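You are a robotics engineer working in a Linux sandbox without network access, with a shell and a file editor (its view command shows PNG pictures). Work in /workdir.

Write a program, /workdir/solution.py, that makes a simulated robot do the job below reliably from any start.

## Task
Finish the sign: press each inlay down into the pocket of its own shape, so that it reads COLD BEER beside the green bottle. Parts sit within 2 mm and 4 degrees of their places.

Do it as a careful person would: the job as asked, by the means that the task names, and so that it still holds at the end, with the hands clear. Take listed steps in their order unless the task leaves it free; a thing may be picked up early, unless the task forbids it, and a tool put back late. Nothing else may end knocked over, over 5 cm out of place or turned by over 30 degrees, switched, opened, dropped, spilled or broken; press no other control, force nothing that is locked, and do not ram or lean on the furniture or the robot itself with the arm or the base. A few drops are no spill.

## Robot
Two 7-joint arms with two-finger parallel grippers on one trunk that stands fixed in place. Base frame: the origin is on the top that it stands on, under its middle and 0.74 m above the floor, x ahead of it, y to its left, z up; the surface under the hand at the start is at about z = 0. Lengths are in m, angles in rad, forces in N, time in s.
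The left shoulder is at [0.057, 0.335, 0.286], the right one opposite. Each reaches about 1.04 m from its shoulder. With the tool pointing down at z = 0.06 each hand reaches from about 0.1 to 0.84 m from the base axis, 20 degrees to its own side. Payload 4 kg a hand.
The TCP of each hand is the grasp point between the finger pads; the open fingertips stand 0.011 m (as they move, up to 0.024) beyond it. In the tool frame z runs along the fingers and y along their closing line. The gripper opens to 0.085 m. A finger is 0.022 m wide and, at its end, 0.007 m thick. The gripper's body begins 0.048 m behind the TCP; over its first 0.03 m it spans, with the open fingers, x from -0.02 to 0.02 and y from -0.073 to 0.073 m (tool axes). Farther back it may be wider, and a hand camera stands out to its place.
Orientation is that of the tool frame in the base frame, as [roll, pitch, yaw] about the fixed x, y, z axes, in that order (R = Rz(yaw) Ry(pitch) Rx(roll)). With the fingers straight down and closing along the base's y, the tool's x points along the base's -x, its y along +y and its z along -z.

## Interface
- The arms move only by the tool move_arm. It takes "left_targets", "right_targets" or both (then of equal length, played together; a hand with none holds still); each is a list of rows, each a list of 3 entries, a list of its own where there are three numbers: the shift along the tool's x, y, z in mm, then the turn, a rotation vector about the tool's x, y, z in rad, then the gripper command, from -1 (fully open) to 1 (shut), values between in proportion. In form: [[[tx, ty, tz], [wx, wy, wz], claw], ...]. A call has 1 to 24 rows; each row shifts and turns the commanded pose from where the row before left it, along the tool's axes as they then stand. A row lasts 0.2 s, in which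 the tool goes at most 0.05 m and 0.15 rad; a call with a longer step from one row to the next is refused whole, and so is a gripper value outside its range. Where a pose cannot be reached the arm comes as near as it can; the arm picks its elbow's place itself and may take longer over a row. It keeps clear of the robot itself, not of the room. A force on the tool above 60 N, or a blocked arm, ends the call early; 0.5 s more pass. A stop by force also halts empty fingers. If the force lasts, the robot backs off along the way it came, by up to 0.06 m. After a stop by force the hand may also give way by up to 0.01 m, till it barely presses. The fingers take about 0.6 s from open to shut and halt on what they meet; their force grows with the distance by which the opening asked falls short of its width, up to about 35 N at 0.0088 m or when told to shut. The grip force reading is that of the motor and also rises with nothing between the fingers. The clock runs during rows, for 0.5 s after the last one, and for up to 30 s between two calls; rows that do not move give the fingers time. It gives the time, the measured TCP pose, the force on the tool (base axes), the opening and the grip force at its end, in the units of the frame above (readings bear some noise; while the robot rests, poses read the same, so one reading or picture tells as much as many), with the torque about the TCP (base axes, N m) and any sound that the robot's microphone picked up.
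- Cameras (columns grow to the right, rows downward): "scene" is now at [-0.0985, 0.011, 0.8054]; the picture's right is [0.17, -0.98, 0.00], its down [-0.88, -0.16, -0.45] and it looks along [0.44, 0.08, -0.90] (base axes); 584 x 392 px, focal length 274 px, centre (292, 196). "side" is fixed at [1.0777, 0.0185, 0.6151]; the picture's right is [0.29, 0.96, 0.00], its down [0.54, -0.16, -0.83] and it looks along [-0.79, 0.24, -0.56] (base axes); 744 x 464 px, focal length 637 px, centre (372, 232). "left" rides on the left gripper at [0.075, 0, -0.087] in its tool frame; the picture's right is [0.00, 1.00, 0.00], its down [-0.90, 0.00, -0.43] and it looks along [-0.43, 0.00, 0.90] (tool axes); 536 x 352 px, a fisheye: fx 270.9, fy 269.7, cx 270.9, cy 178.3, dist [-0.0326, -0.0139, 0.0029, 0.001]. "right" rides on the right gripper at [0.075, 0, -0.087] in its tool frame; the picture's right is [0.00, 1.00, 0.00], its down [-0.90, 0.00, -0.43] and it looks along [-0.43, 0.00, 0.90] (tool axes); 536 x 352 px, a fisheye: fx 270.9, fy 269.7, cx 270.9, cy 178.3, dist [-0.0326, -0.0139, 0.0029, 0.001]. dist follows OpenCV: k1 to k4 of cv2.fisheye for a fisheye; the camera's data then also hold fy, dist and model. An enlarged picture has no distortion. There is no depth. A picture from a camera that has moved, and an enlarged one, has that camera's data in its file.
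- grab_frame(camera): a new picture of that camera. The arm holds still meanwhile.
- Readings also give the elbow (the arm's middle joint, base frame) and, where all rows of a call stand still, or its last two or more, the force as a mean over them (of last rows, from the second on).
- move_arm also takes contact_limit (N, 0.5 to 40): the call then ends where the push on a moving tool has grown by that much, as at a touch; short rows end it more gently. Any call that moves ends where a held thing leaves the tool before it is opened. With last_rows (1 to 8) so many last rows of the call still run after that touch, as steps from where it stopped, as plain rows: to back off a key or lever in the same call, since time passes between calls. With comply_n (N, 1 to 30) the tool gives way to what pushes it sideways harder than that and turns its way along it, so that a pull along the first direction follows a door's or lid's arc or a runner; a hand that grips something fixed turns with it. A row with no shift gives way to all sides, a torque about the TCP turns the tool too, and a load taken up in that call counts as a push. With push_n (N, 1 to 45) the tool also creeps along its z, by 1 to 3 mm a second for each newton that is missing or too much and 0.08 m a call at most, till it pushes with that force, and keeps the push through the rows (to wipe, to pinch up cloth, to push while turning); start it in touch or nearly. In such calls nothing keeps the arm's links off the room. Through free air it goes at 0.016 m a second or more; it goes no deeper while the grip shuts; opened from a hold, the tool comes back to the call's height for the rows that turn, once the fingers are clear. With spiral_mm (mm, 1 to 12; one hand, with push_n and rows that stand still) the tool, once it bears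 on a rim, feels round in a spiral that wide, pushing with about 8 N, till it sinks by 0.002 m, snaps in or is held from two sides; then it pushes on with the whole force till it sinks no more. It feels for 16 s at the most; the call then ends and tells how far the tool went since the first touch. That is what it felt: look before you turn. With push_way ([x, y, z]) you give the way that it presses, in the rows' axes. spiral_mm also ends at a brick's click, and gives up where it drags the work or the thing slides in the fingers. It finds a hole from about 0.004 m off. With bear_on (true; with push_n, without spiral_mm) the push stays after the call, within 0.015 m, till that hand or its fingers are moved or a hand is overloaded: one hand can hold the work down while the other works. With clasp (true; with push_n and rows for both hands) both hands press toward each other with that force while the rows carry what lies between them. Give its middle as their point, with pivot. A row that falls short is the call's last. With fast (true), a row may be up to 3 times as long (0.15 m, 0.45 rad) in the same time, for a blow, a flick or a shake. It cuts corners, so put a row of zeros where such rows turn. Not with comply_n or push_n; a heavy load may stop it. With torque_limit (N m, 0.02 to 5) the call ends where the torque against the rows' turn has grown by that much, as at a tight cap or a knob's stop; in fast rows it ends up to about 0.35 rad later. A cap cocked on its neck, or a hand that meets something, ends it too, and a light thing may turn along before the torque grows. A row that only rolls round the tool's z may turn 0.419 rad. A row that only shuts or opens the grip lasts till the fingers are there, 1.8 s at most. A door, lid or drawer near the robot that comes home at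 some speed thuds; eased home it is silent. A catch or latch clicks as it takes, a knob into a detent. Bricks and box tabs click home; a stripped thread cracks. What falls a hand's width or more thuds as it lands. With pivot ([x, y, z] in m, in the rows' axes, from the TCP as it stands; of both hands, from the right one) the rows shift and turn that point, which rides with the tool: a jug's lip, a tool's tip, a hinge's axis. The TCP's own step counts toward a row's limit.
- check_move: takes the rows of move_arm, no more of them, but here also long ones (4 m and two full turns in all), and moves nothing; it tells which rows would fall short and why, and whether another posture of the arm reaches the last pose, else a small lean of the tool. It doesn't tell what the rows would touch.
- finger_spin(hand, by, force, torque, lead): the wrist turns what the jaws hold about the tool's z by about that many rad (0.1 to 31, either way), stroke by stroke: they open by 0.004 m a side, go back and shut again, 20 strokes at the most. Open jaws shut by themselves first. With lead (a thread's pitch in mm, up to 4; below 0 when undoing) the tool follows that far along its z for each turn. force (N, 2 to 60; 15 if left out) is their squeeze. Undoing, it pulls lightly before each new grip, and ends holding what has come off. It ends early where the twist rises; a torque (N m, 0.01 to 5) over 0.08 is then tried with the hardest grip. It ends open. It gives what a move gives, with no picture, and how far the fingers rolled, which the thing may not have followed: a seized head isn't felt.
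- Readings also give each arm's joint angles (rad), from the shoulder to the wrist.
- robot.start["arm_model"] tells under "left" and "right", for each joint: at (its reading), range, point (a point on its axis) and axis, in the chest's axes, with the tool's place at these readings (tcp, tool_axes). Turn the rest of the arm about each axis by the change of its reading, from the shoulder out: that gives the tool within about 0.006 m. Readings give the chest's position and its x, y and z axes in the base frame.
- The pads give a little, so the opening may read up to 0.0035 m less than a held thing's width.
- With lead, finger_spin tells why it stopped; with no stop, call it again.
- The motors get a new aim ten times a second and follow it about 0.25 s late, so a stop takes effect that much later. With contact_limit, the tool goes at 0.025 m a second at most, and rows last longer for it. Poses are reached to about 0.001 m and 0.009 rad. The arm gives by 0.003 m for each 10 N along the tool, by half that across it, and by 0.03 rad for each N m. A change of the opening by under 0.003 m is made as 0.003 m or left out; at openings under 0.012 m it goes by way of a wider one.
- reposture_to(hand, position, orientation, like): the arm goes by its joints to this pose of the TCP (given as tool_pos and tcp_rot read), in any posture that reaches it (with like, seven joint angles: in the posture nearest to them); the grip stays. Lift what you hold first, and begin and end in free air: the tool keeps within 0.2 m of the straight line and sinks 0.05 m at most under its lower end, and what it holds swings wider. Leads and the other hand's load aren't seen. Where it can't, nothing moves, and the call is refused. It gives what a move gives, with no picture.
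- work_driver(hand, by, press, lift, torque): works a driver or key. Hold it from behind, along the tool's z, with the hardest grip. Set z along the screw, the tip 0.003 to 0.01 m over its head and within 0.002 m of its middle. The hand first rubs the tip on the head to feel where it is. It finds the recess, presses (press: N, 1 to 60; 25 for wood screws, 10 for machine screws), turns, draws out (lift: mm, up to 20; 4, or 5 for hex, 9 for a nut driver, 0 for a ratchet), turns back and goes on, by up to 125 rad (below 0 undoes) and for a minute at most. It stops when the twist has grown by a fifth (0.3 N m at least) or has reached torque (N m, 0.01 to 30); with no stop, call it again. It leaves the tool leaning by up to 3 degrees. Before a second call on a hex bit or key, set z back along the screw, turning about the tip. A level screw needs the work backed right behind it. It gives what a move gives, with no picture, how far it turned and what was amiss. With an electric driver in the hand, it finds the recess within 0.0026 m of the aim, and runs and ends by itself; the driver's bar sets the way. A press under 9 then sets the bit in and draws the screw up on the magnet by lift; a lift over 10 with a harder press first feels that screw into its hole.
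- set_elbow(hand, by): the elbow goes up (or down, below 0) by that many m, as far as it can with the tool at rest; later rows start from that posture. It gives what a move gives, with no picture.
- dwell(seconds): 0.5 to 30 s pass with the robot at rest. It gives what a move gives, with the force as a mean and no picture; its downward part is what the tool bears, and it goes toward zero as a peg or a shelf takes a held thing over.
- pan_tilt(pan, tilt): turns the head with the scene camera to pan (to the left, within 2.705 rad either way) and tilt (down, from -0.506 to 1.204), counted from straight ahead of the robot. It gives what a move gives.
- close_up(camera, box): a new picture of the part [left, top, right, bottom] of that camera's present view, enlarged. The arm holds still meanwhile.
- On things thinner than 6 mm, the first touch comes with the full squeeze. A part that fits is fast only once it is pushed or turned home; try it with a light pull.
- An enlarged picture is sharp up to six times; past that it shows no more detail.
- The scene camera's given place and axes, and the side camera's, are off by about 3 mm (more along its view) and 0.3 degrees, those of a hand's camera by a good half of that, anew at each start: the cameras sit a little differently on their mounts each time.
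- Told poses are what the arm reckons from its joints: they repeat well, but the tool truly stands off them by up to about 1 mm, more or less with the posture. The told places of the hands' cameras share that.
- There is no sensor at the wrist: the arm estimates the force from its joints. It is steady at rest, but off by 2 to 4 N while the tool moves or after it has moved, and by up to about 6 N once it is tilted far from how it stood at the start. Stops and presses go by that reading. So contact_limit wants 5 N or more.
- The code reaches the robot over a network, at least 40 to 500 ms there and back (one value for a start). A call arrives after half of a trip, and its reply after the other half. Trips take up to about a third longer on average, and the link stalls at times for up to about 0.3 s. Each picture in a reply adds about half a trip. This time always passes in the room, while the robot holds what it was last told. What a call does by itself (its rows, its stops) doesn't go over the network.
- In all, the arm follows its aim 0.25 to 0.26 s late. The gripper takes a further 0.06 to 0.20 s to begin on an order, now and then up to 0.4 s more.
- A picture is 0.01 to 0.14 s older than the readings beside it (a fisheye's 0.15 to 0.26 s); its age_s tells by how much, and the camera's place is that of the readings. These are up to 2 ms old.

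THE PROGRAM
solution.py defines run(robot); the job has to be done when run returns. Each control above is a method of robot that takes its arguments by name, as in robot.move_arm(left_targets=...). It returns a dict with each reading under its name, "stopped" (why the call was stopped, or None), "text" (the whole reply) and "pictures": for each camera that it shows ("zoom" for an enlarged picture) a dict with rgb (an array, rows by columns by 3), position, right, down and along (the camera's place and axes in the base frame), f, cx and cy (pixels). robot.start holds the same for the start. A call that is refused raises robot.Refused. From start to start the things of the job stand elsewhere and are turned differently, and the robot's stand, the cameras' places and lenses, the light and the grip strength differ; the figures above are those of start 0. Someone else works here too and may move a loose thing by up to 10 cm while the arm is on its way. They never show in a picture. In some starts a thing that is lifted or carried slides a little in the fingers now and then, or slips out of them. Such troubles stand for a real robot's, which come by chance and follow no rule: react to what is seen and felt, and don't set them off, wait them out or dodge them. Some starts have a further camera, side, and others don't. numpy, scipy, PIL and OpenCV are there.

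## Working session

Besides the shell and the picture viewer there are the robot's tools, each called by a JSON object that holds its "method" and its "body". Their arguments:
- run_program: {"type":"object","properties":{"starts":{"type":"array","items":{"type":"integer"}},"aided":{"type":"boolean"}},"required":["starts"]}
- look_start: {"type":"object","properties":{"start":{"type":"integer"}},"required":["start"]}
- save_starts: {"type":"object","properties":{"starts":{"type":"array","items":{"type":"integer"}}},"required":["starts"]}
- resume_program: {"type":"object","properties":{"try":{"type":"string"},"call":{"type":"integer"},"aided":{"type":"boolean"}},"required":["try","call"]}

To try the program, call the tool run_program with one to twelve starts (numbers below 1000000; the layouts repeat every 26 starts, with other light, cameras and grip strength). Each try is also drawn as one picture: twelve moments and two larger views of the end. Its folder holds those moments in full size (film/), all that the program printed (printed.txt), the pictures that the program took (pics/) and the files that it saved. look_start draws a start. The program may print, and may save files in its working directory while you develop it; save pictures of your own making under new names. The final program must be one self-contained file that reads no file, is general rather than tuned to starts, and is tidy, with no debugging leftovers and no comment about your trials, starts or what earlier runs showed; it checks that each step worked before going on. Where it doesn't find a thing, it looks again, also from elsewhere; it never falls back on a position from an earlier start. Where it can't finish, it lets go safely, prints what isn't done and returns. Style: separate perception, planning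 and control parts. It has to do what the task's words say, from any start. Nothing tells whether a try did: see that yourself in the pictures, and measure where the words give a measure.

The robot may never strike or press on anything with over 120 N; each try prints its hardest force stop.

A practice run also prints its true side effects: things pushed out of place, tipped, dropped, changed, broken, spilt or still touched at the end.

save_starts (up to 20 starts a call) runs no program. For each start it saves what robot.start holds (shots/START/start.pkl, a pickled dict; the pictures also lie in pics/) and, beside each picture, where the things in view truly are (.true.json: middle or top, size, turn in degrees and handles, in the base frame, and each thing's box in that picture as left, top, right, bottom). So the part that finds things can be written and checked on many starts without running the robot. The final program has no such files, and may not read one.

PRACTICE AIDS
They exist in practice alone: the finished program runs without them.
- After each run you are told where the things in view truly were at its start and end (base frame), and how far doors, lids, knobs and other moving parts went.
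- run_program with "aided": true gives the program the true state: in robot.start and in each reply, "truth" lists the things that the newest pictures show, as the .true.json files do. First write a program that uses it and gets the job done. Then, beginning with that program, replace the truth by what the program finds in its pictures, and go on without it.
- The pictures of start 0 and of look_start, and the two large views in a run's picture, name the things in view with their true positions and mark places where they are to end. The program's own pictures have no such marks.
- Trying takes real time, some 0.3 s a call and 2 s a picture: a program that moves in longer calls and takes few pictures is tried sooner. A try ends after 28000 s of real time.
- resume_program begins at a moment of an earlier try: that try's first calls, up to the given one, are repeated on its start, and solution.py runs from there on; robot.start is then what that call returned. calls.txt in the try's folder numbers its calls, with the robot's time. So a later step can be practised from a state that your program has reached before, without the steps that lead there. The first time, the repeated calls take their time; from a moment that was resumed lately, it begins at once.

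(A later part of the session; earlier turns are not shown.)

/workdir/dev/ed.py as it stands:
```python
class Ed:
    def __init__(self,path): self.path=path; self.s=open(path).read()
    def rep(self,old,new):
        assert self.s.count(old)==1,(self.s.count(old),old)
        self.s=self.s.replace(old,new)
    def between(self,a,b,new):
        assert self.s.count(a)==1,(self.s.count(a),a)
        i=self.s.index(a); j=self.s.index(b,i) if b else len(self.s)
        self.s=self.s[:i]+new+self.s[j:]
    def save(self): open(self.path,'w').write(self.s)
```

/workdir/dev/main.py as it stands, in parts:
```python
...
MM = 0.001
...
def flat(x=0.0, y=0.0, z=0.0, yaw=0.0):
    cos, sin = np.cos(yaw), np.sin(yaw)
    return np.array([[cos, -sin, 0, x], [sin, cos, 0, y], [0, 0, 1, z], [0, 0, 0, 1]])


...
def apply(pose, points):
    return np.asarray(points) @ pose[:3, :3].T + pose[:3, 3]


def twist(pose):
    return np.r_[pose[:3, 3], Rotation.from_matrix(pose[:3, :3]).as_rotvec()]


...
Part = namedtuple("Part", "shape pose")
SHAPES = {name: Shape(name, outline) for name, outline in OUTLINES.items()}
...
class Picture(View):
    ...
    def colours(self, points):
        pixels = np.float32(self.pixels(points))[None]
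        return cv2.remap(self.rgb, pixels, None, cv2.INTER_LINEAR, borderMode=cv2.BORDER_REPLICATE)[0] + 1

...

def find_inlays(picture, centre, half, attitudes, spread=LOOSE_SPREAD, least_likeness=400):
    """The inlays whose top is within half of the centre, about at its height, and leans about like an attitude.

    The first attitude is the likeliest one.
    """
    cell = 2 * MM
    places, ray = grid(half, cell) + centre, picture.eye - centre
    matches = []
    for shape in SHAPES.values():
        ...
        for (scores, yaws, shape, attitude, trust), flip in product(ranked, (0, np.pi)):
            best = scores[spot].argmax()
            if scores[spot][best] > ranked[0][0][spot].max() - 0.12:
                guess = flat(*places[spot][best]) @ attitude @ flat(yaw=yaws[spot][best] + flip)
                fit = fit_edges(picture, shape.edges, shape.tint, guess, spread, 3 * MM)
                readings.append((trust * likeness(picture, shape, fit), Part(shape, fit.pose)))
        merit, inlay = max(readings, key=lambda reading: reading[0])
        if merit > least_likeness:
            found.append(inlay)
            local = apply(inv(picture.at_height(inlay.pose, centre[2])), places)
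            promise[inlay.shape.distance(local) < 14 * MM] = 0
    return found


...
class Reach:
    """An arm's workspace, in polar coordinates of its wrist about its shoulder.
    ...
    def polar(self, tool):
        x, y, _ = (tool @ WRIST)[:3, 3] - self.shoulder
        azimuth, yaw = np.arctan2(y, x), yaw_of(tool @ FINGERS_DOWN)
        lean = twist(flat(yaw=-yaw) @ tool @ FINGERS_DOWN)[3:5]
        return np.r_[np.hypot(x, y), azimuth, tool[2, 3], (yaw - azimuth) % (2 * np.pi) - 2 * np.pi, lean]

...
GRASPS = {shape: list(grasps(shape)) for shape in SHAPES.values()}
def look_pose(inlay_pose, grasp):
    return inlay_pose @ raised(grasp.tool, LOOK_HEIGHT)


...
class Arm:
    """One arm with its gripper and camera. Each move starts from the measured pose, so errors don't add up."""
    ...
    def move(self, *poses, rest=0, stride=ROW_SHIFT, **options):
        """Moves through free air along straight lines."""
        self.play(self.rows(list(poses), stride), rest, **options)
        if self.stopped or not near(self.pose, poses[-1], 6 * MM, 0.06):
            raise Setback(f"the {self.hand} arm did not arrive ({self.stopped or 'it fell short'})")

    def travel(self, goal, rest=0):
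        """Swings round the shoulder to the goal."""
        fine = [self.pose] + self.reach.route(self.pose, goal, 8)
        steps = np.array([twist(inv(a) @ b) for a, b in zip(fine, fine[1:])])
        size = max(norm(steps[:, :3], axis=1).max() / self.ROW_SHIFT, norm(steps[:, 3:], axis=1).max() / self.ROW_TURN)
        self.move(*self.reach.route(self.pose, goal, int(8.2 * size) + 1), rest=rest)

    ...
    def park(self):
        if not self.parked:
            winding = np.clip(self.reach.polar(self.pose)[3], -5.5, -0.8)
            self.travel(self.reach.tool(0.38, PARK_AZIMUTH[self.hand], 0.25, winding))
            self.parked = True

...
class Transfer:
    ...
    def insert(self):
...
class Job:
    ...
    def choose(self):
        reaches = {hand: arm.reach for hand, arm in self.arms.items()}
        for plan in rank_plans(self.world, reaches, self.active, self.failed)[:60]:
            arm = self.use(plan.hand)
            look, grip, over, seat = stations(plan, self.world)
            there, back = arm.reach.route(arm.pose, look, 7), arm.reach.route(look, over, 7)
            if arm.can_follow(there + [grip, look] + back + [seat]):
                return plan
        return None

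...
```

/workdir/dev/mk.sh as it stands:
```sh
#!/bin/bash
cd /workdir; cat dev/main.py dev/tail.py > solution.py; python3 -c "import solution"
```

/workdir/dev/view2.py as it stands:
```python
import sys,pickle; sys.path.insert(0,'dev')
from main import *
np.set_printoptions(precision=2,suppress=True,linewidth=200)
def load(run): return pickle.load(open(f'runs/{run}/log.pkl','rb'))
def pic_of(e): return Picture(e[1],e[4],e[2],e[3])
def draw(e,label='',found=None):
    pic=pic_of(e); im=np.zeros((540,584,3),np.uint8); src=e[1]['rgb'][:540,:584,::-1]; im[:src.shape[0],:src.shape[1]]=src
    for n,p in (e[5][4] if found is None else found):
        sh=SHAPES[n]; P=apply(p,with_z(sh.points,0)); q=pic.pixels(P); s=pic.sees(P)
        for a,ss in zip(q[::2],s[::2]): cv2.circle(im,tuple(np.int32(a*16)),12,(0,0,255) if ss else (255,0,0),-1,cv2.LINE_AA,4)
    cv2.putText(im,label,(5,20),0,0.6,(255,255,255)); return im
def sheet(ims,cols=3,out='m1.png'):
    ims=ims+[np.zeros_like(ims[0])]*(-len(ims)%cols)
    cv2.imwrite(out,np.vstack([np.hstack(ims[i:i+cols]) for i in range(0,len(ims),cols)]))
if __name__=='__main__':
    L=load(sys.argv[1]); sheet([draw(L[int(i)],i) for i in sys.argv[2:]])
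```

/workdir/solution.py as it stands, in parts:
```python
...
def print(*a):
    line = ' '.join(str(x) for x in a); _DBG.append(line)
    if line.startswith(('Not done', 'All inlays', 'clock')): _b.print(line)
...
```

```bash
cd /workdir/dev && cp main.py main_v3.py && python3 - <<'E'
from ed import Ed
e=Ed('main.py')
e.rep('''def find_inlays(picture,''','''def c_or_o(picture, pose):
    """The C differs from the O only by its opening, which is darker than the face on both sides of it."""
    across = np.array([(13.5, y, 0) for y in range(-10, 11)]) * MM

    def dip(trial):
        brightness = picture.colours(apply(trial, across)) @ SHAPES["C"].tint
        return 1 - brightness[5:-5].min() / min(brightness[0], brightness[-1])

    opened = max((pose, pose @ flat(yaw=np.pi)), key=dip)
    return Part(SHAPES["C"], opened) if dip(opened) > 0.2 else Part(SHAPES["O"], pose)


def find_inlays(picture,''')
e.rep('''            found.append(inlay)
''','''            found.append(c_or_o(picture, inlay.pose) if inlay.shape.name in ("C", "O") else inlay)
''')
e.save()
E
cd ..; grep -n -B12 -A14 "fell short" runs/015_start54/debug.txt | cut -c1-260 | uniq | head -90
```

```text
1-mount [-1.2  0.1  0.3 -0.4 -1.7 -0.7] board [ 285.   128.    18.     0.     0.  1570.8] [array([-0. , -0. , -0.1, -0.8,  3.4, -0. ]), array([0. , 0. , 0.1, 0.8, 2.8, 0. ])]
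2-mount [-0.3  0.9 -5.   1.1  1.3  0.7] board [ 285.3  130.2   18.     0.     0.  1574.7] [array([-0. , -0. , -0.2, -0.7,  1.2,  0. ]), array([ 0. ,  0. ,  0.1, -0.1,  0. , -0. ])]
3-   found #4 [('bottle', 154, 282, 19, 165, 0.0), ('E', 506, 58, 18, 10, 0.0), ('E', 425, 117, 18, 118, 0.0), ('B', 337, 328, 18, 160, 0.0), ('D', 429, 34, 18, -167, 0.0), ('R', 428, -60, 18, -59, 0.0), ('O', 265, -132, 18, 15, 0.0), ('C', 444, 192, 18, -106,
4-   check: right hand would fall short: row 7, 8, 9, 10 (row 7: the arm would meet the robot's body; short by 0.03 m and 0.087 rad; another posture of the arm reaches the last pose)
5-   no route right
6-PLAN t=49 left ('E', 0, 0) cost 0.0 at [506.  58.  18.] tilt 0.00 room 11.5
7:the left arm did not arrive (it fell short)
8-   found #5 [('bottle', 154, 282, 19, 165, 0.0), ('E', 506, 58, 18, 10, 0.0), ('E', 425, 117, 18, 118, 0.0), ('B', 337, 328, 18, 160, 0.0), ('D', 429, 34, 18, -167, 0.0), ('R', 428, -60, 18, -59, 0.0), ('O', 265, -132, 18, 15, 0.0), ('C', 444, 192, 18, -107,
9-   check: right hand would fall short: row 7, 8, 9, 10 (row 7: the arm would meet the robot's body; short by 0.031 m and 0.087 rad; another posture of the arm reaches the last pose)
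10-   no route right
11-PLAN t=69 right ('E', 0, 3.141592653589793) cost 0.0 at [425. 117.  18.] tilt 0.00 room 11.5
12-   fit E [ 0.  -0.   0.   0.1 -0.  -0. ] sup 1.00 #7
13-   fit E [0.1 0.3 0.1 0.8 4.8 1. ] sup 0.81 #8
14-   pocket E [ 0.3  0.6 -0.   0.6  0.3  1.1] sup 0.77 #9
15-   fit E [ 0.   0.3 -0.4  1.   4.6  1.4] sup 0.91 #10
16-   lined [ 0.5  0.4 19.7 -2.4  3.2 -4.5] held [ -0.2  -0.5   0.6   1.8 -12.4  -2.4]
17-   press 10 [ 0.   0.3 11.7 -2.4  5.2 -4.5] F [-1.2, -0.9, -0.4] gap 0.0479
18-   press 20 [ 1.2  0.6  8.8  0.6  2.2 -4.4] F [-0.9, -1.1, 1.5] gap 0.0479
19-   fit E [-0.1  0.2 -0.1 -2.2 -1.9 -2.8] sup 1.00 #11
20-   check: right hand would fall short: row 7, 8, 9, 10 (row 7: the arm would meet the robot's body; short by 0.024 m and 0.017 rad; another posture of the arm reaches the last pose)
21-   no route right
```

```bash
cd /workdir; grep -v "no route" runs/015_start55/debug.txt | grep -v -E "^   (fit|pocket|lined|press)" | cut -c1-250 | awk '{k=$0; gsub(/[0-9., ]/,"",k); if (k!=p) print; p=k}' | head -70
```

```text
mount [ 1.4  0.7  0.4  0.5 -0.  -0.2] board [ 285.6  128.8   18.     0.     0.  1571.6] [array([ 0. ,  0. , -0. ,  1. ,  0.6,  0.3]), array([-0. , -0. ,  0. ,  0.8,  0.1, -0.3])]
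mount [-1.1 -1.8 -0.8 -0.3 -1.5 -0.6] board [ 284.8  129.7   18.     0.     0.  1569.7] [array([ 0. , -0. , -0. ,  1.2,  1.2, -0.1]), array([-0. ,  0. ,  0. ,  0.5,  2. ,  0.1])]
   found #4 [('bottle', 60, 212, 18, -122, 0.0), ('E', 440, -30, 18, -55, 0.0), ('B', 355, 323, 18, -120, 0.0), ('R', 358, -150, 18, -161, 0.0), ('E', 423, 111, 18, -156, 0.0), ('D', 464, -139, 18, -6, 0.0), ('O', 149, 10, 18, 82, 0.0), ('C', 500, 12
   check: right hand would fall short: row 7, 8, 9, 10, 11, 12, 13, 14, 15, 16, 17 (row 7: the arm would meet the other arm; short by 0.074 m and 0.332 rad; another posture of the arm reaches the last pose)
   check: right hand would fall short: row 7, 8, 9, 10, 11, 12, 13, 14, 15, 16, 17 (row 7: the arm would meet the robot's body; short by 0.007 m and 0.0 rad; another posture of the arm reaches the last pose)
PLAN t=48 left ('E', 0, 3.141592653589793) cost 0.0 at [440. -30.  18.] tilt 0.00 room 11.5
PLAN t=88 left ('B', 0, 0) cost 0.0 at [355. 323.  18.] tilt 0.00 room 11.5
   !! 116.2 ['the left tool went since the first touch: [0.0007, 0.0016, -0.0049]', 'stopped in row 4 (left hand): it sank and bears again, or is held from two sides; the commanded pose is now the measured one']
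PLAN t=121 left ('R', 0, 0) cost 0.0 at [ 358. -150.   18.] tilt 0.00 room 11.5
PLAN t=151 left ('E', 0, 0) cost 0.0 at [423. 111.  18.] tilt 0.00 room 11.5
PLAN t=181 left ('O', 0, 0) cost 0.0 at [149.  10.  18.] tilt 0.00 room 9.5
PLAN t=207 left ('C', 0, 0) cost 0.0 at [500. 126.  18.] tilt 0.00 room 11.5
PLAN t=237 left ('L', 0, 3.141592653589793) cost 0.0 at [427. 295.  18.] tilt 0.00 room 11.5
   check: right hand would fall short: row 7, 8, 9, 10, 11, 12, 13, 14 (row 7: the arm would meet the other arm; short by 0.083 m and 0.367 rad; another posture of the arm reaches the last pose)
   check: right hand would fall short: row 7, 8, 9, 10, 11, 12, 13, 14, 15, 16, 17 (row 7: the arm would meet the robot's body; short by 0.01 m and 0.017 rad; another posture of the arm reaches the last pose)
PLAN t=272 right ('D', 0, 3.141592653589793) cost 0.0 at [ 464. -139.   18.] tilt 0.00 room 11.5
   check: right hand would fall short: row 4, 5, 6, 7, 8, 9, 10, 11, 12, 13 (row 4: the arm would meet the other arm; short by 0.011 m and 0.052 rad; another posture of the arm reaches the last pose)
   check: right hand would fall short: row 6, 7, 8, 9, 10, 11, 12, 13, 14, 15, 16, 17 (row 6: the arm would meet the robot's body; short by 0.004 m and 0.035 rad; another posture of the arm reaches the last pose)
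PLAN t=302 right ('bottle', 0, 3.141592653589793) cost 1.2 at [ 60. 212.  18.] tilt 0.00 room 11.5
the bottle is not in the fingers
   found #55 [('E', 327, 132, 19, 90, 0.01), ('E', 327, 79, 19, 89, 0.01), ('B', 328, 26, 19, 90, 0.01), ('R', 328, 184, 19, 90, 0.0), ('D', 255, 184, 19, 90, 0.01), ('O', 255, 79, 19, 90, 0.0), ('bottle', -38, 224, 18, -115, 0.0), ('C', 255, 26, 19,
   check: right hand would fall short: row 6, 7, 8, 9, 10, 11, 12, 13, 14 (row 6: the arm would meet the other arm; short by 0.032 m and 0.157 rad; another posture of the arm reaches the last pose)
   check: right hand would fall short: row 6, 7, 8, 9, 10, 11, 12, 13, 14, 15, 16, 17 (row 6: the arm would meet the robot's body; short by 0.044 m and 0.227 rad; another posture of the arm reaches the last pose)
   check: right hand would fall short: row 6, 7, 8, 9, 10, 11, 12, 13 (row 6: the arm would meet the other arm; short by 0.017 m and 0.07 rad; another posture of the arm reaches the last pose)
   check: right hand would fall short: row 7, 8, 9, 10, 11, 12, 13, 14, 15, 16, 17 (row 7: the arm would meet the robot's body; short by 0.136 m and 0.209 rad; another posture of the arm reaches the last pose)
   check: right hand would fall short: row 6, 7, 8, 9, 10, 11, 12, 13, 14, 15 (row 6: the arm would meet the other arm; short by 0.06 m and 0.349 rad; another posture of the arm reaches the last pose)
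   check: right hand would fall short: row 7, 8, 9, 10, 11, 12, 13, 14, 15, 16, 17 (row 7: the arm would meet the robot's body; short by 0.116 m and 0.175 rad; another posture of the arm reaches the last pose)
   check: right hand would fall short: row 7, 8, 9, 10, 11, 12, 13, 14, 15, 16, 17 (row 7: the arm would meet the other arm; short by 0.122 m and 0.593 rad; another posture of the arm reaches the last pose)
PLAN t=321 right ('bottle', 1, 3.141592653589793) cost 3.9 at [-38. 224.  18.] tilt 0.00 room 11.5
   !! 332.9 ["right hand out of reach, approached as far as the arm can: row 3 (row 3: the arm would meet the robot's body; short by 0.032 m and 0.052 rad)"]
the right arm did not arrive (it fell short)
   found #56 [('E', 327, 132, 19, 90, 0.01), ('E', 327, 79, 19, 89, 0.01), ('B', 328, 26, 19, 90, 0.01), ('D', 255, 184, 19, 90, 0.01), ('R', 328, 184, 19, 90, 0.0), ('O', 254, 79, 19, 90, 0.0), ('bottle', -38, 224, 18, -115, 0.0), ('C', 255, 26, 19,
   check: right hand would fall short: row 6, 7, 8, 9, 10, 11, 12, 13, 14 (row 6: the arm would meet the other arm; short by 0.032 m and 0.157 rad; another posture of the arm reaches the last pose)
   check: right hand would fall short: row 6, 7, 8, 9, 10, 11, 12, 13, 14, 15, 16 (row 6: the arm would meet the robot's body; short by 0.043 m and 0.227 rad; another posture of the arm reaches the last pose)
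   check: right hand would fall short: row 6, 7, 8, 9, 10, 11, 12, 13, 14 (row 6: the arm would meet the other arm; short by 0.017 m and 0.07 rad; another posture of the arm reaches the last pose)
   check: right hand would fall short: row 11, 12, 13, 14, 15, 16, 17 (row 11: the arm would meet the robot's body; short by 0.034 m and 0.489 rad; another posture of the arm reaches the last pose)
   check: right hand would fall short: row 6, 7, 8, 9, 10, 11, 12, 13, 14 (row 6: the arm would meet the other arm; short by 0.071 m and 0.454 rad; another posture of the arm reaches the last pose)
   check: right hand would fall short: row 7, 8, 9, 10, 11, 12, 13, 14, 15, 16, 17 (row 7: the arm would meet the robot's body; short by 0.087 m and 0.14 rad; another posture of the arm reaches the last pose)
   check: right hand would fall short: row 7, 8, 9, 10, 11, 12, 13, 14, 15, 16, 17 (row 7: the arm would meet the other arm; short by 0.13 m and 0.681 rad; another posture of the arm reaches the last pose)
PLAN t=340 right ('bottle', 2, 3.141592653589793) cost 4.2 at [-38. 224.  18.] tilt 0.00 room 11.5
   !! 359.7 ['right hand out of reach, approached as far as the arm can: row 8 (row 8: the arm would meet the other arm; short by 0.01 m and 0.122 rad)']
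the right arm did not arrive (it fell short)
   found #59 [('E', 327, 131, 19, 90, 0.01), ('E', 327, 79, 19, 89, 0.01), ('B', 328, 26, 19, 90, 0.01), ('R', 328, 184, 19, 91, 0.0), ('D', 255, 184, 19, 90, 0.01), ('O', 255, 79, 19, 90, 0.0), ('bottle', -37, 225, 18, -112, 0.0), ('C', 255, 26, 19,
   check: right hand would fall short: row 6, 7, 8, 9, 10, 11, 12, 13, 14 (row 6: the arm would meet the other arm; short by 0.034 m and 0.157 rad; another posture of the arm reaches the last pose)
   check: right hand would fall short: row 6, 7, 8, 9, 10, 11, 12, 13, 14, 15, 16, 17 (row 6: the arm would meet the robot's body; short by 0.054 m and 0.314 rad; another posture of the arm reaches the last pose)
   check: right hand would fall short: row 6, 7, 8, 9, 10, 11, 12, 13, 14 (row 6: the arm would meet the other arm; short by 0.004 m and 0.017 rad; another posture of the arm reaches the last pose)
   check: right hand would fall short: row 7, 8, 9, 10, 11, 12, 13, 14, 15, 16, 17 (row 7: the arm would meet the robot's body; short by 0.128 m and 0.209 rad; another posture of the arm reaches the last pose)
   check: right hand would fall short: row 6, 7, 8, 9, 10, 11, 12, 13, 14, 15, 16, 17 (row 6: the arm would meet the other arm; short by 0.006 m and 0.035 rad; another posture of the arm reaches the last pose)
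   check: right hand would fall short: row 7, 8, 9, 10, 11, 12, 13, 14, 15, 16, 17 (row 7: the arm would meet the robot's body; short by 0.141 m and 0.227 rad; another posture of the arm reaches the last pose)
   check: right hand would fall short: row 6, 7, 8, 9, 10, 11, 12, 13 (row 6: the arm would meet the other arm; short by 0.096 m and 0.559 rad; another posture of the arm reaches the last pose)
   check: left hand would fall short: row 5, 6, 7, 8, 9, 10, 11, 12, 13 (row 5: the arm would meet the robot's body; short by 0.012 m and 0.087 rad; another posture of the arm reaches the last pose)
PLAN t=376 right ('bottle', 0, 3.141592653589793) cost 2.4 at [-37. 225.  18.] tilt 0.00 room 11.5
   found #66 [('E', 327, 132, 19, 90, 0.01), ('bottle', 291, 240, 19, 90, 0.0), ('E', 327, 79, 19, 90, 0.01), ('B', 328, 26, 19, 90, 0.01), ('D', 254, 184, 19, 90, 0.01), ('R', 327, 184, 19, 90, 0.0), ('O', 254, 79, 19, 90, 0.0), ('C', 255, 26, 19, 9
All inlays are in their pockets.
clock 422.4 cpu 36
```

```bash
cd /workdir; ls runs/015_start54 runs/015_start55 runs/015_start55/film; sed -n 1,30p runs/015_start54/calls.txt | cut -c1-330
```

```text
runs/015_start54:
calls.txt
debug.txt
film
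film.png
log.pkl
pics
printed.txt
solution.py

runs/015_start55:
calls.txt
debug.txt
film
film.png
log.pkl
pics
printed.txt
solution.py

runs/015_start55/film:
00_0s.png
01_21s.png
02_48s.png
03_77s.png
04_102s.png
05_125s.png
06_160s.png
07_189s.png
08_237s.png
09_294s.png
10_351s.png
11_423s.png
1 2.2 s move_arm
2 5.7 s move_arm
3 7.0 s pan_tilt
4 7.2 s grab_frame
5 14.7 s move_arm
6 14.9 s close_up
7 21.9 s move_arm
8 23.1 s move_arm
9 23.3 s close_up
10 29.6 s move_arm
11 34.6 s move_arm
12 34.8 s close_up
13 41.7 s move_arm
14 42.9 s move_arm
15 43.1 s close_up
16 49.0 s move_arm
17 49.3 s close_up
18 52.7 s check_move
19 53.0 s check_move
20 59.3 s move_arm
21 60.8 s move_arm
22 62.7 s move_arm
23 68.2 s move_arm
24 69.1 s move_arm
25 69.3 s close_up
26 73.5 s check_move
27 73.8 s check_move
28 79.3 s move_arm
29 81.4 s move_arm
30 81.7 s close_up
```

```bash
cd /workdir; grep -n -A200 "PLAN t=302" runs/015_start55/debug.txt | grep -v "no route" | grep -v "check:" | cut -c1-200; python3 - <<'E'
import sys; sys.path.insert(0,'dev')
from view2 import *
L=load('015_start55')
sheet([draw(L[i],str(i)) for i in (4,55,56,59) ]+[draw(L[i],str(i)) for i in range(52,66) if L[i][0]=='find' and L[i][5][1]<.1][:5])
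E
```

```text
93:PLAN t=302 right ('bottle', 0, 3.141592653589793) cost 1.2 at [ 60. 212.  18.] tilt 0.00 room 11.5
94-   fit bottle [0.  0.  0.  0.4 0.5 0. ] sup 0.94 #54
95-the bottle is not in the fingers
96-   found #55 [('E', 327, 132, 19, 90, 0.01), ('E', 327, 79, 19, 89, 0.01), ('B', 328, 26, 19, 90, 0.01), ('R', 328, 184, 19, 90, 0.0), ('D', 255, 184, 19, 90, 0.01), ('O', 255, 79, 19, 90, 0.0), ('
131-PLAN t=321 right ('bottle', 1, 3.141592653589793) cost 3.9 at [-38. 224.  18.] tilt 0.00 room 11.5
132-   !! 332.9 ["right hand out of reach, approached as far as the arm can: row 3 (row 3: the arm would meet the robot's body; short by 0.032 m and 0.052 rad)"]
133-the right arm did not arrive (it fell short)
134-   found #56 [('E', 327, 132, 19, 90, 0.01), ('E', 327, 79, 19, 89, 0.01), ('B', 328, 26, 19, 90, 0.01), ('D', 255, 184, 19, 90, 0.01), ('R', 328, 184, 19, 90, 0.0), ('O', 254, 79, 19, 90, 0.0), (
169-PLAN t=340 right ('bottle', 2, 3.141592653589793) cost 4.2 at [-38. 224.  18.] tilt 0.00 room 11.5
170-   fit bottle [-0.  -0.1 -0.1 -0.5 -0.2  0.2] sup 0.98 #58
171-   !! 359.7 ['right hand out of reach, approached as far as the arm can: row 8 (row 8: the arm would meet the other arm; short by 0.01 m and 0.122 rad)']
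172-the right arm did not arrive (it fell short)
173-   found #59 [('E', 327, 131, 19, 90, 0.01), ('E', 327, 79, 19, 89, 0.01), ('B', 328, 26, 19, 90, 0.01), ('R', 328, 184, 19, 91, 0.0), ('D', 255, 184, 19, 90, 0.01), ('O', 255, 79, 19, 90, 0.0), (
222-PLAN t=376 right ('bottle', 0, 3.141592653589793) cost 2.4 at [-37. 225.  18.] tilt 0.00 room 11.5
223-   fit bottle [-0. -0. -0. -0.  0.  0.] sup 0.94 #61
224-   fit bottle [-0.1 -0.1 -0.3 -7.3 -1.8  0.6] sup 0.89 #62
225-   pocket bottle [ 0.8 -0.3 -0.4  0.2  0.1  0.4] sup 0.82 #63
226-   fit bottle [ 0.1  0.1  0.1  2.  -1.6 -2.1] sup 0.90 #64
227-   lined [-0.   0.1 19.8  2.5 -7.   1.9] held [-0.  -0.   0.1 -2.8 -5.3  2.5]
228-   press 10 [-0.2  0.5 11.4 -7.5 -3.9 -1.2] F [0.6, 1.4, 3.4] gap 0.034
229-   press 20 [-0.   0.5 11.4 -5.5 -2.   0.4] F [0.4, 1.0, 2.1] gap 0.034
230-   fit bottle [-0.   0.7 -0.3 -5.5  1.8  1.8] sup 0.99 #65
231-   found #66 [('E', 327, 132, 19, 90, 0.01), ('bottle', 291, 240, 19, 90, 0.0), ('E', 327, 79, 19, 90, 0.01), ('B', 328, 26, 19, 90, 0.01), ('D', 254, 184, 19, 90, 0.01), ('R', 327, 184, 19, 90, 0
232-All inlays are in their pockets.
233-clock 422.4 cpu 36
```

View /workdir/m1.png

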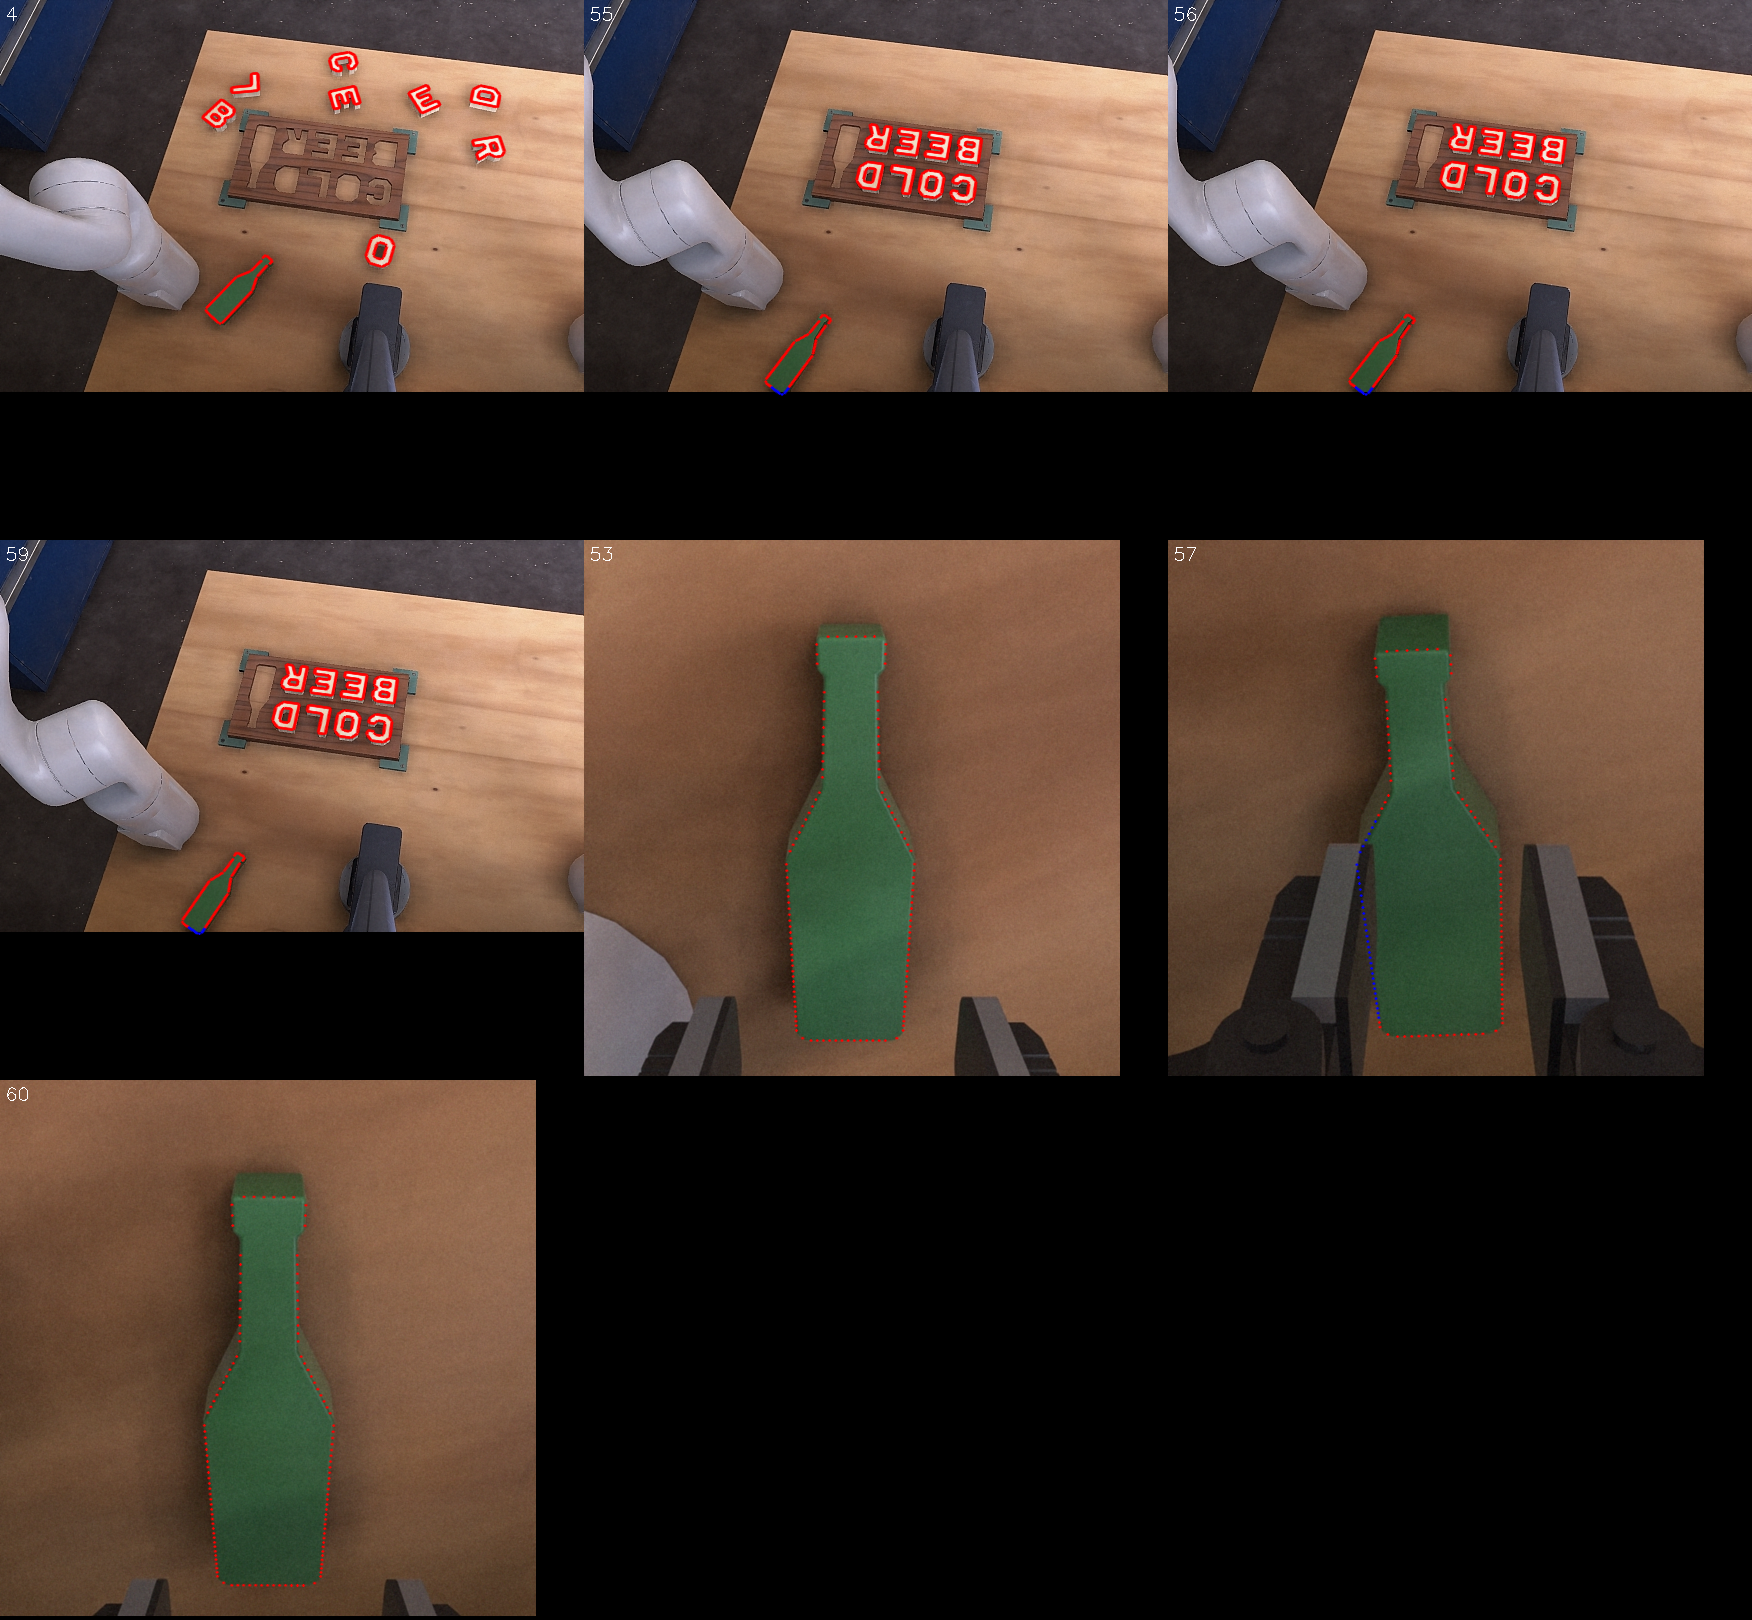

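```bash
cd /workdir; cat dev/main.py > solution.py; cat >> solution.py <<'E'

def run(robot):
    np.set_printoptions(precision=1,suppress=True)
    class R:
        pass
    arm=Arm.__new__(Arm); arm.robot=robot; arm.hand='left'; arm.claw=-1.0; arm.reach=Reach([.06,.33,.2858])
    arm.read(robot.dwell(seconds=0.5))
    print(arm.reach.polar(arm.pose))
    rd=arm.read
    def read(r):
        rd(r); print([l for l in r['text'].split('\n') if not l.startswith(('right_','chest','head','left_e','left_m','left_g'))])
    arm.read=read
    goal=look_pose(flat(.506,.058,.018,np.radians(10)),GRASPS[SHAPES['E']][0])
    try: arm.travel(goal,rest=3)
    except Setback as s: print(s)
    print(twist(inv(goal)@arm.pose)*1000)
    arm.move(goal,rest=2)
    print(twist(inv(goal)@arm.pose)*1000)
E
```

```text
(no output)
```

{"method": "resume_program", "body": {"try": "015_start54", "call": 19}}

```text
start 54: the program ran to its end; ended at 63 s after 4 calls; force stops 0; side effects: none; picture: runs/016_start54/film.png
truly, at the start (base frame, m): letter-c inlay middle [0.443, 0.191, 0.009], turned -107.0 degrees; letter-o inlay middle [0.262, -0.132, 0.009], turned 15.0 degrees; letter-l inlay middle [0.466, 0.3, 0.009], turned -110.0 degrees; letter-d inlay middle [0.427, 0.033, 0.009], turned -167.0 degrees; letter-b inlay middle [0.337, 0.327, 0.009], turned 160.0 degrees; letter-e inlay middle [0.504, 0.056, 0.009], turned 11.0 degrees; letter-e inlay middle [0.424, 0.116, 0.009], turned 117.0 degrees; letter-r inlay middle [0.425, -0.06, 0.009], turned -59.0 degrees; bottle-shaped inlay middle [0.156, 0.283, 0.009], turned 164.0 degrees; sign board middle [0.285, 0.13, 0.009], turned 90.0 degrees
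truly, at the end (base frame, m): letter-c inlay middle [0.443, 0.191, 0.009], turned -107.0 degrees; letter-o inlay middle [0.262, -0.132, 0.009], turned 15.0 degrees; letter-l inlay middle [0.466, 0.3, 0.009], turned -110.0 degrees; letter-d inlay middle [0.427, 0.033, 0.009], turned -167.0 degrees; letter-b inlay middle [0.337, 0.327, 0.009], turned 160.0 degrees; letter-e inlay middle [0.504, 0.056, 0.009], turned 11.0 degrees; letter-e inlay middle [0.424, 0.116, 0.009], turned 117.0 degrees; letter-r inlay middle [0.425, -0.06, 0.009], turned -59.0 degrees; bottle-shaped inlay middle [0.156, 0.283, 0.009], turned 164.0 degrees; sign board middle [0.285, 0.13, 0.009], turned 90.0 degrees; handle hoop middle [0.185, -0.448, 0.041], turned 0.0 degrees
[ 0.4  1.3  0.3 -4.7 -0.  -0. ]
['clock: 59.9', 'left_tool_pos: [0.519, 0.0926, 0.0932]', 'left_tcp_rot: [-3.138, -0.002, -2.861]', 'left_contact_force: [-1.1, 1.2, 0.9]', 'left_finger_gap: 0.0851', 'left_joint angles: [-0.129, 1.126, -1.279, 1.527, 1.096, 1.325, 1.587]', "left joints allow a turn about the tool's z of: [1.571, -6.283]"]
['clock: 61.5', 'left_tool_pos: [0.5058, 0.0579, 0.087]', 'left_tcp_rot: [-3.138, -0.002, -2.965]', 'left_contact_force: [-1.6, 1.4, 1.3]', 'left_finger_gap: 0.0851', 'left_joint angles: [-0.051, 1.148, -1.286, 1.51, 1.119, 1.335, 1.62]', "left joints allow a turn about the tool's z of: [1.571, -6.283]"]
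[ 0.2 -0.1 -1.7  3.6  2.  -2.1]
['clock: 62.8', 'left_tool_pos: [0.5059, 0.058, 0.0851]', 'left_tcp_rot: [-3.138, -0.002, -2.965]', 'left_contact_force: [-2.0, 0.2, 2.3]', 'left_finger_gap: 0.0851', 'left_joint angles: [-0.051, 1.152, -1.283, 1.511, 1.121, 1.332, 1.62]', "left joints allow a turn about the tool's z of: [1.571, -6.283]"]
[ 0.1  0.   0.2  3.6  2.  -2.1]
```

```bash
cd /workdir; cat dev/main.py > solution.py; cat >> solution.py <<'E'

def run(robot):
    for r in (robot.start, robot.dwell(seconds=0.5), robot.dwell(seconds=2)):
        print(r['clock'], r['left_tool_pos'], r['left_tcp_rot'])
E
```

```text
(no output)
```

{"method": "resume_program", "body": {"try": "015_start54", "call": 10}}

```text
start 54: the program ran to its end; ended at 34 s after 2 calls; force stops 0; side effects: none; picture: runs/017_start54/film.png
truly, at the start (base frame, m): letter-c inlay middle [0.443, 0.191, 0.009], turned -107.0 degrees; letter-o inlay middle [0.262, -0.132, 0.009], turned 15.0 degrees; letter-l inlay middle [0.466, 0.3, 0.009], turned -110.0 degrees; letter-d inlay middle [0.427, 0.033, 0.009], turned -167.0 degrees; letter-b inlay middle [0.337, 0.327, 0.009], turned 160.0 degrees; letter-e inlay middle [0.504, 0.056, 0.009], turned 11.0 degrees; letter-e inlay middle [0.424, 0.116, 0.009], turned 117.0 degrees; letter-r inlay middle [0.425, -0.06, 0.009], turned -59.0 degrees; bottle-shaped inlay middle [0.156, 0.283, 0.009], turned 164.0 degrees; sign board middle [0.285, 0.13, 0.009], turned 90.0 degrees
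truly, at the end (base frame, m): letter-c inlay middle [0.443, 0.191, 0.009], turned -107.0 degrees; letter-o inlay middle [0.262, -0.132, 0.009], turned 15.0 degrees; letter-l inlay middle [0.466, 0.3, 0.009], turned -110.0 degrees; letter-d inlay middle [0.427, 0.033, 0.009], turned -167.0 degrees; letter-b inlay middle [0.337, 0.327, 0.009], turned 160.0 degrees; letter-e inlay middle [0.504, 0.056, 0.009], turned 11.0 degrees; letter-e inlay middle [0.424, 0.116, 0.009], turned 117.0 degrees; letter-r inlay middle [0.425, -0.06, 0.009], turned -59.0 degrees; bottle-shaped inlay middle [0.156, 0.283, 0.009], turned 164.0 degrees; handle hoop middle [0.185, -0.448, 0.041], turned 0.0 degrees
29.6 [0.1627, 0.6965, 0.2527] [3.142, -0.004, -0.249]
30.8 [0.1635, 0.6963, 0.2526] [-3.136, 0.005, -0.253]
33.6 [0.1635, 0.6963, 0.2526] [-3.136, 0.005, -0.253]
```

```bash
cd /workdir/dev && python3 - <<'E'
from ed import Ed
e=Ed('main.py')
e.rep("0.25, winding))\n","0.25, winding), rest=2)\n")
e.rep("poses[-1], 6 * MM, 0.06)","poses[-1], 8 * MM, 0.06)")
e.rep("self.failed)[:60]:","self.failed):")
e.save()
E
cd ..; dev/mk.sh
```

```text
(no output)
```

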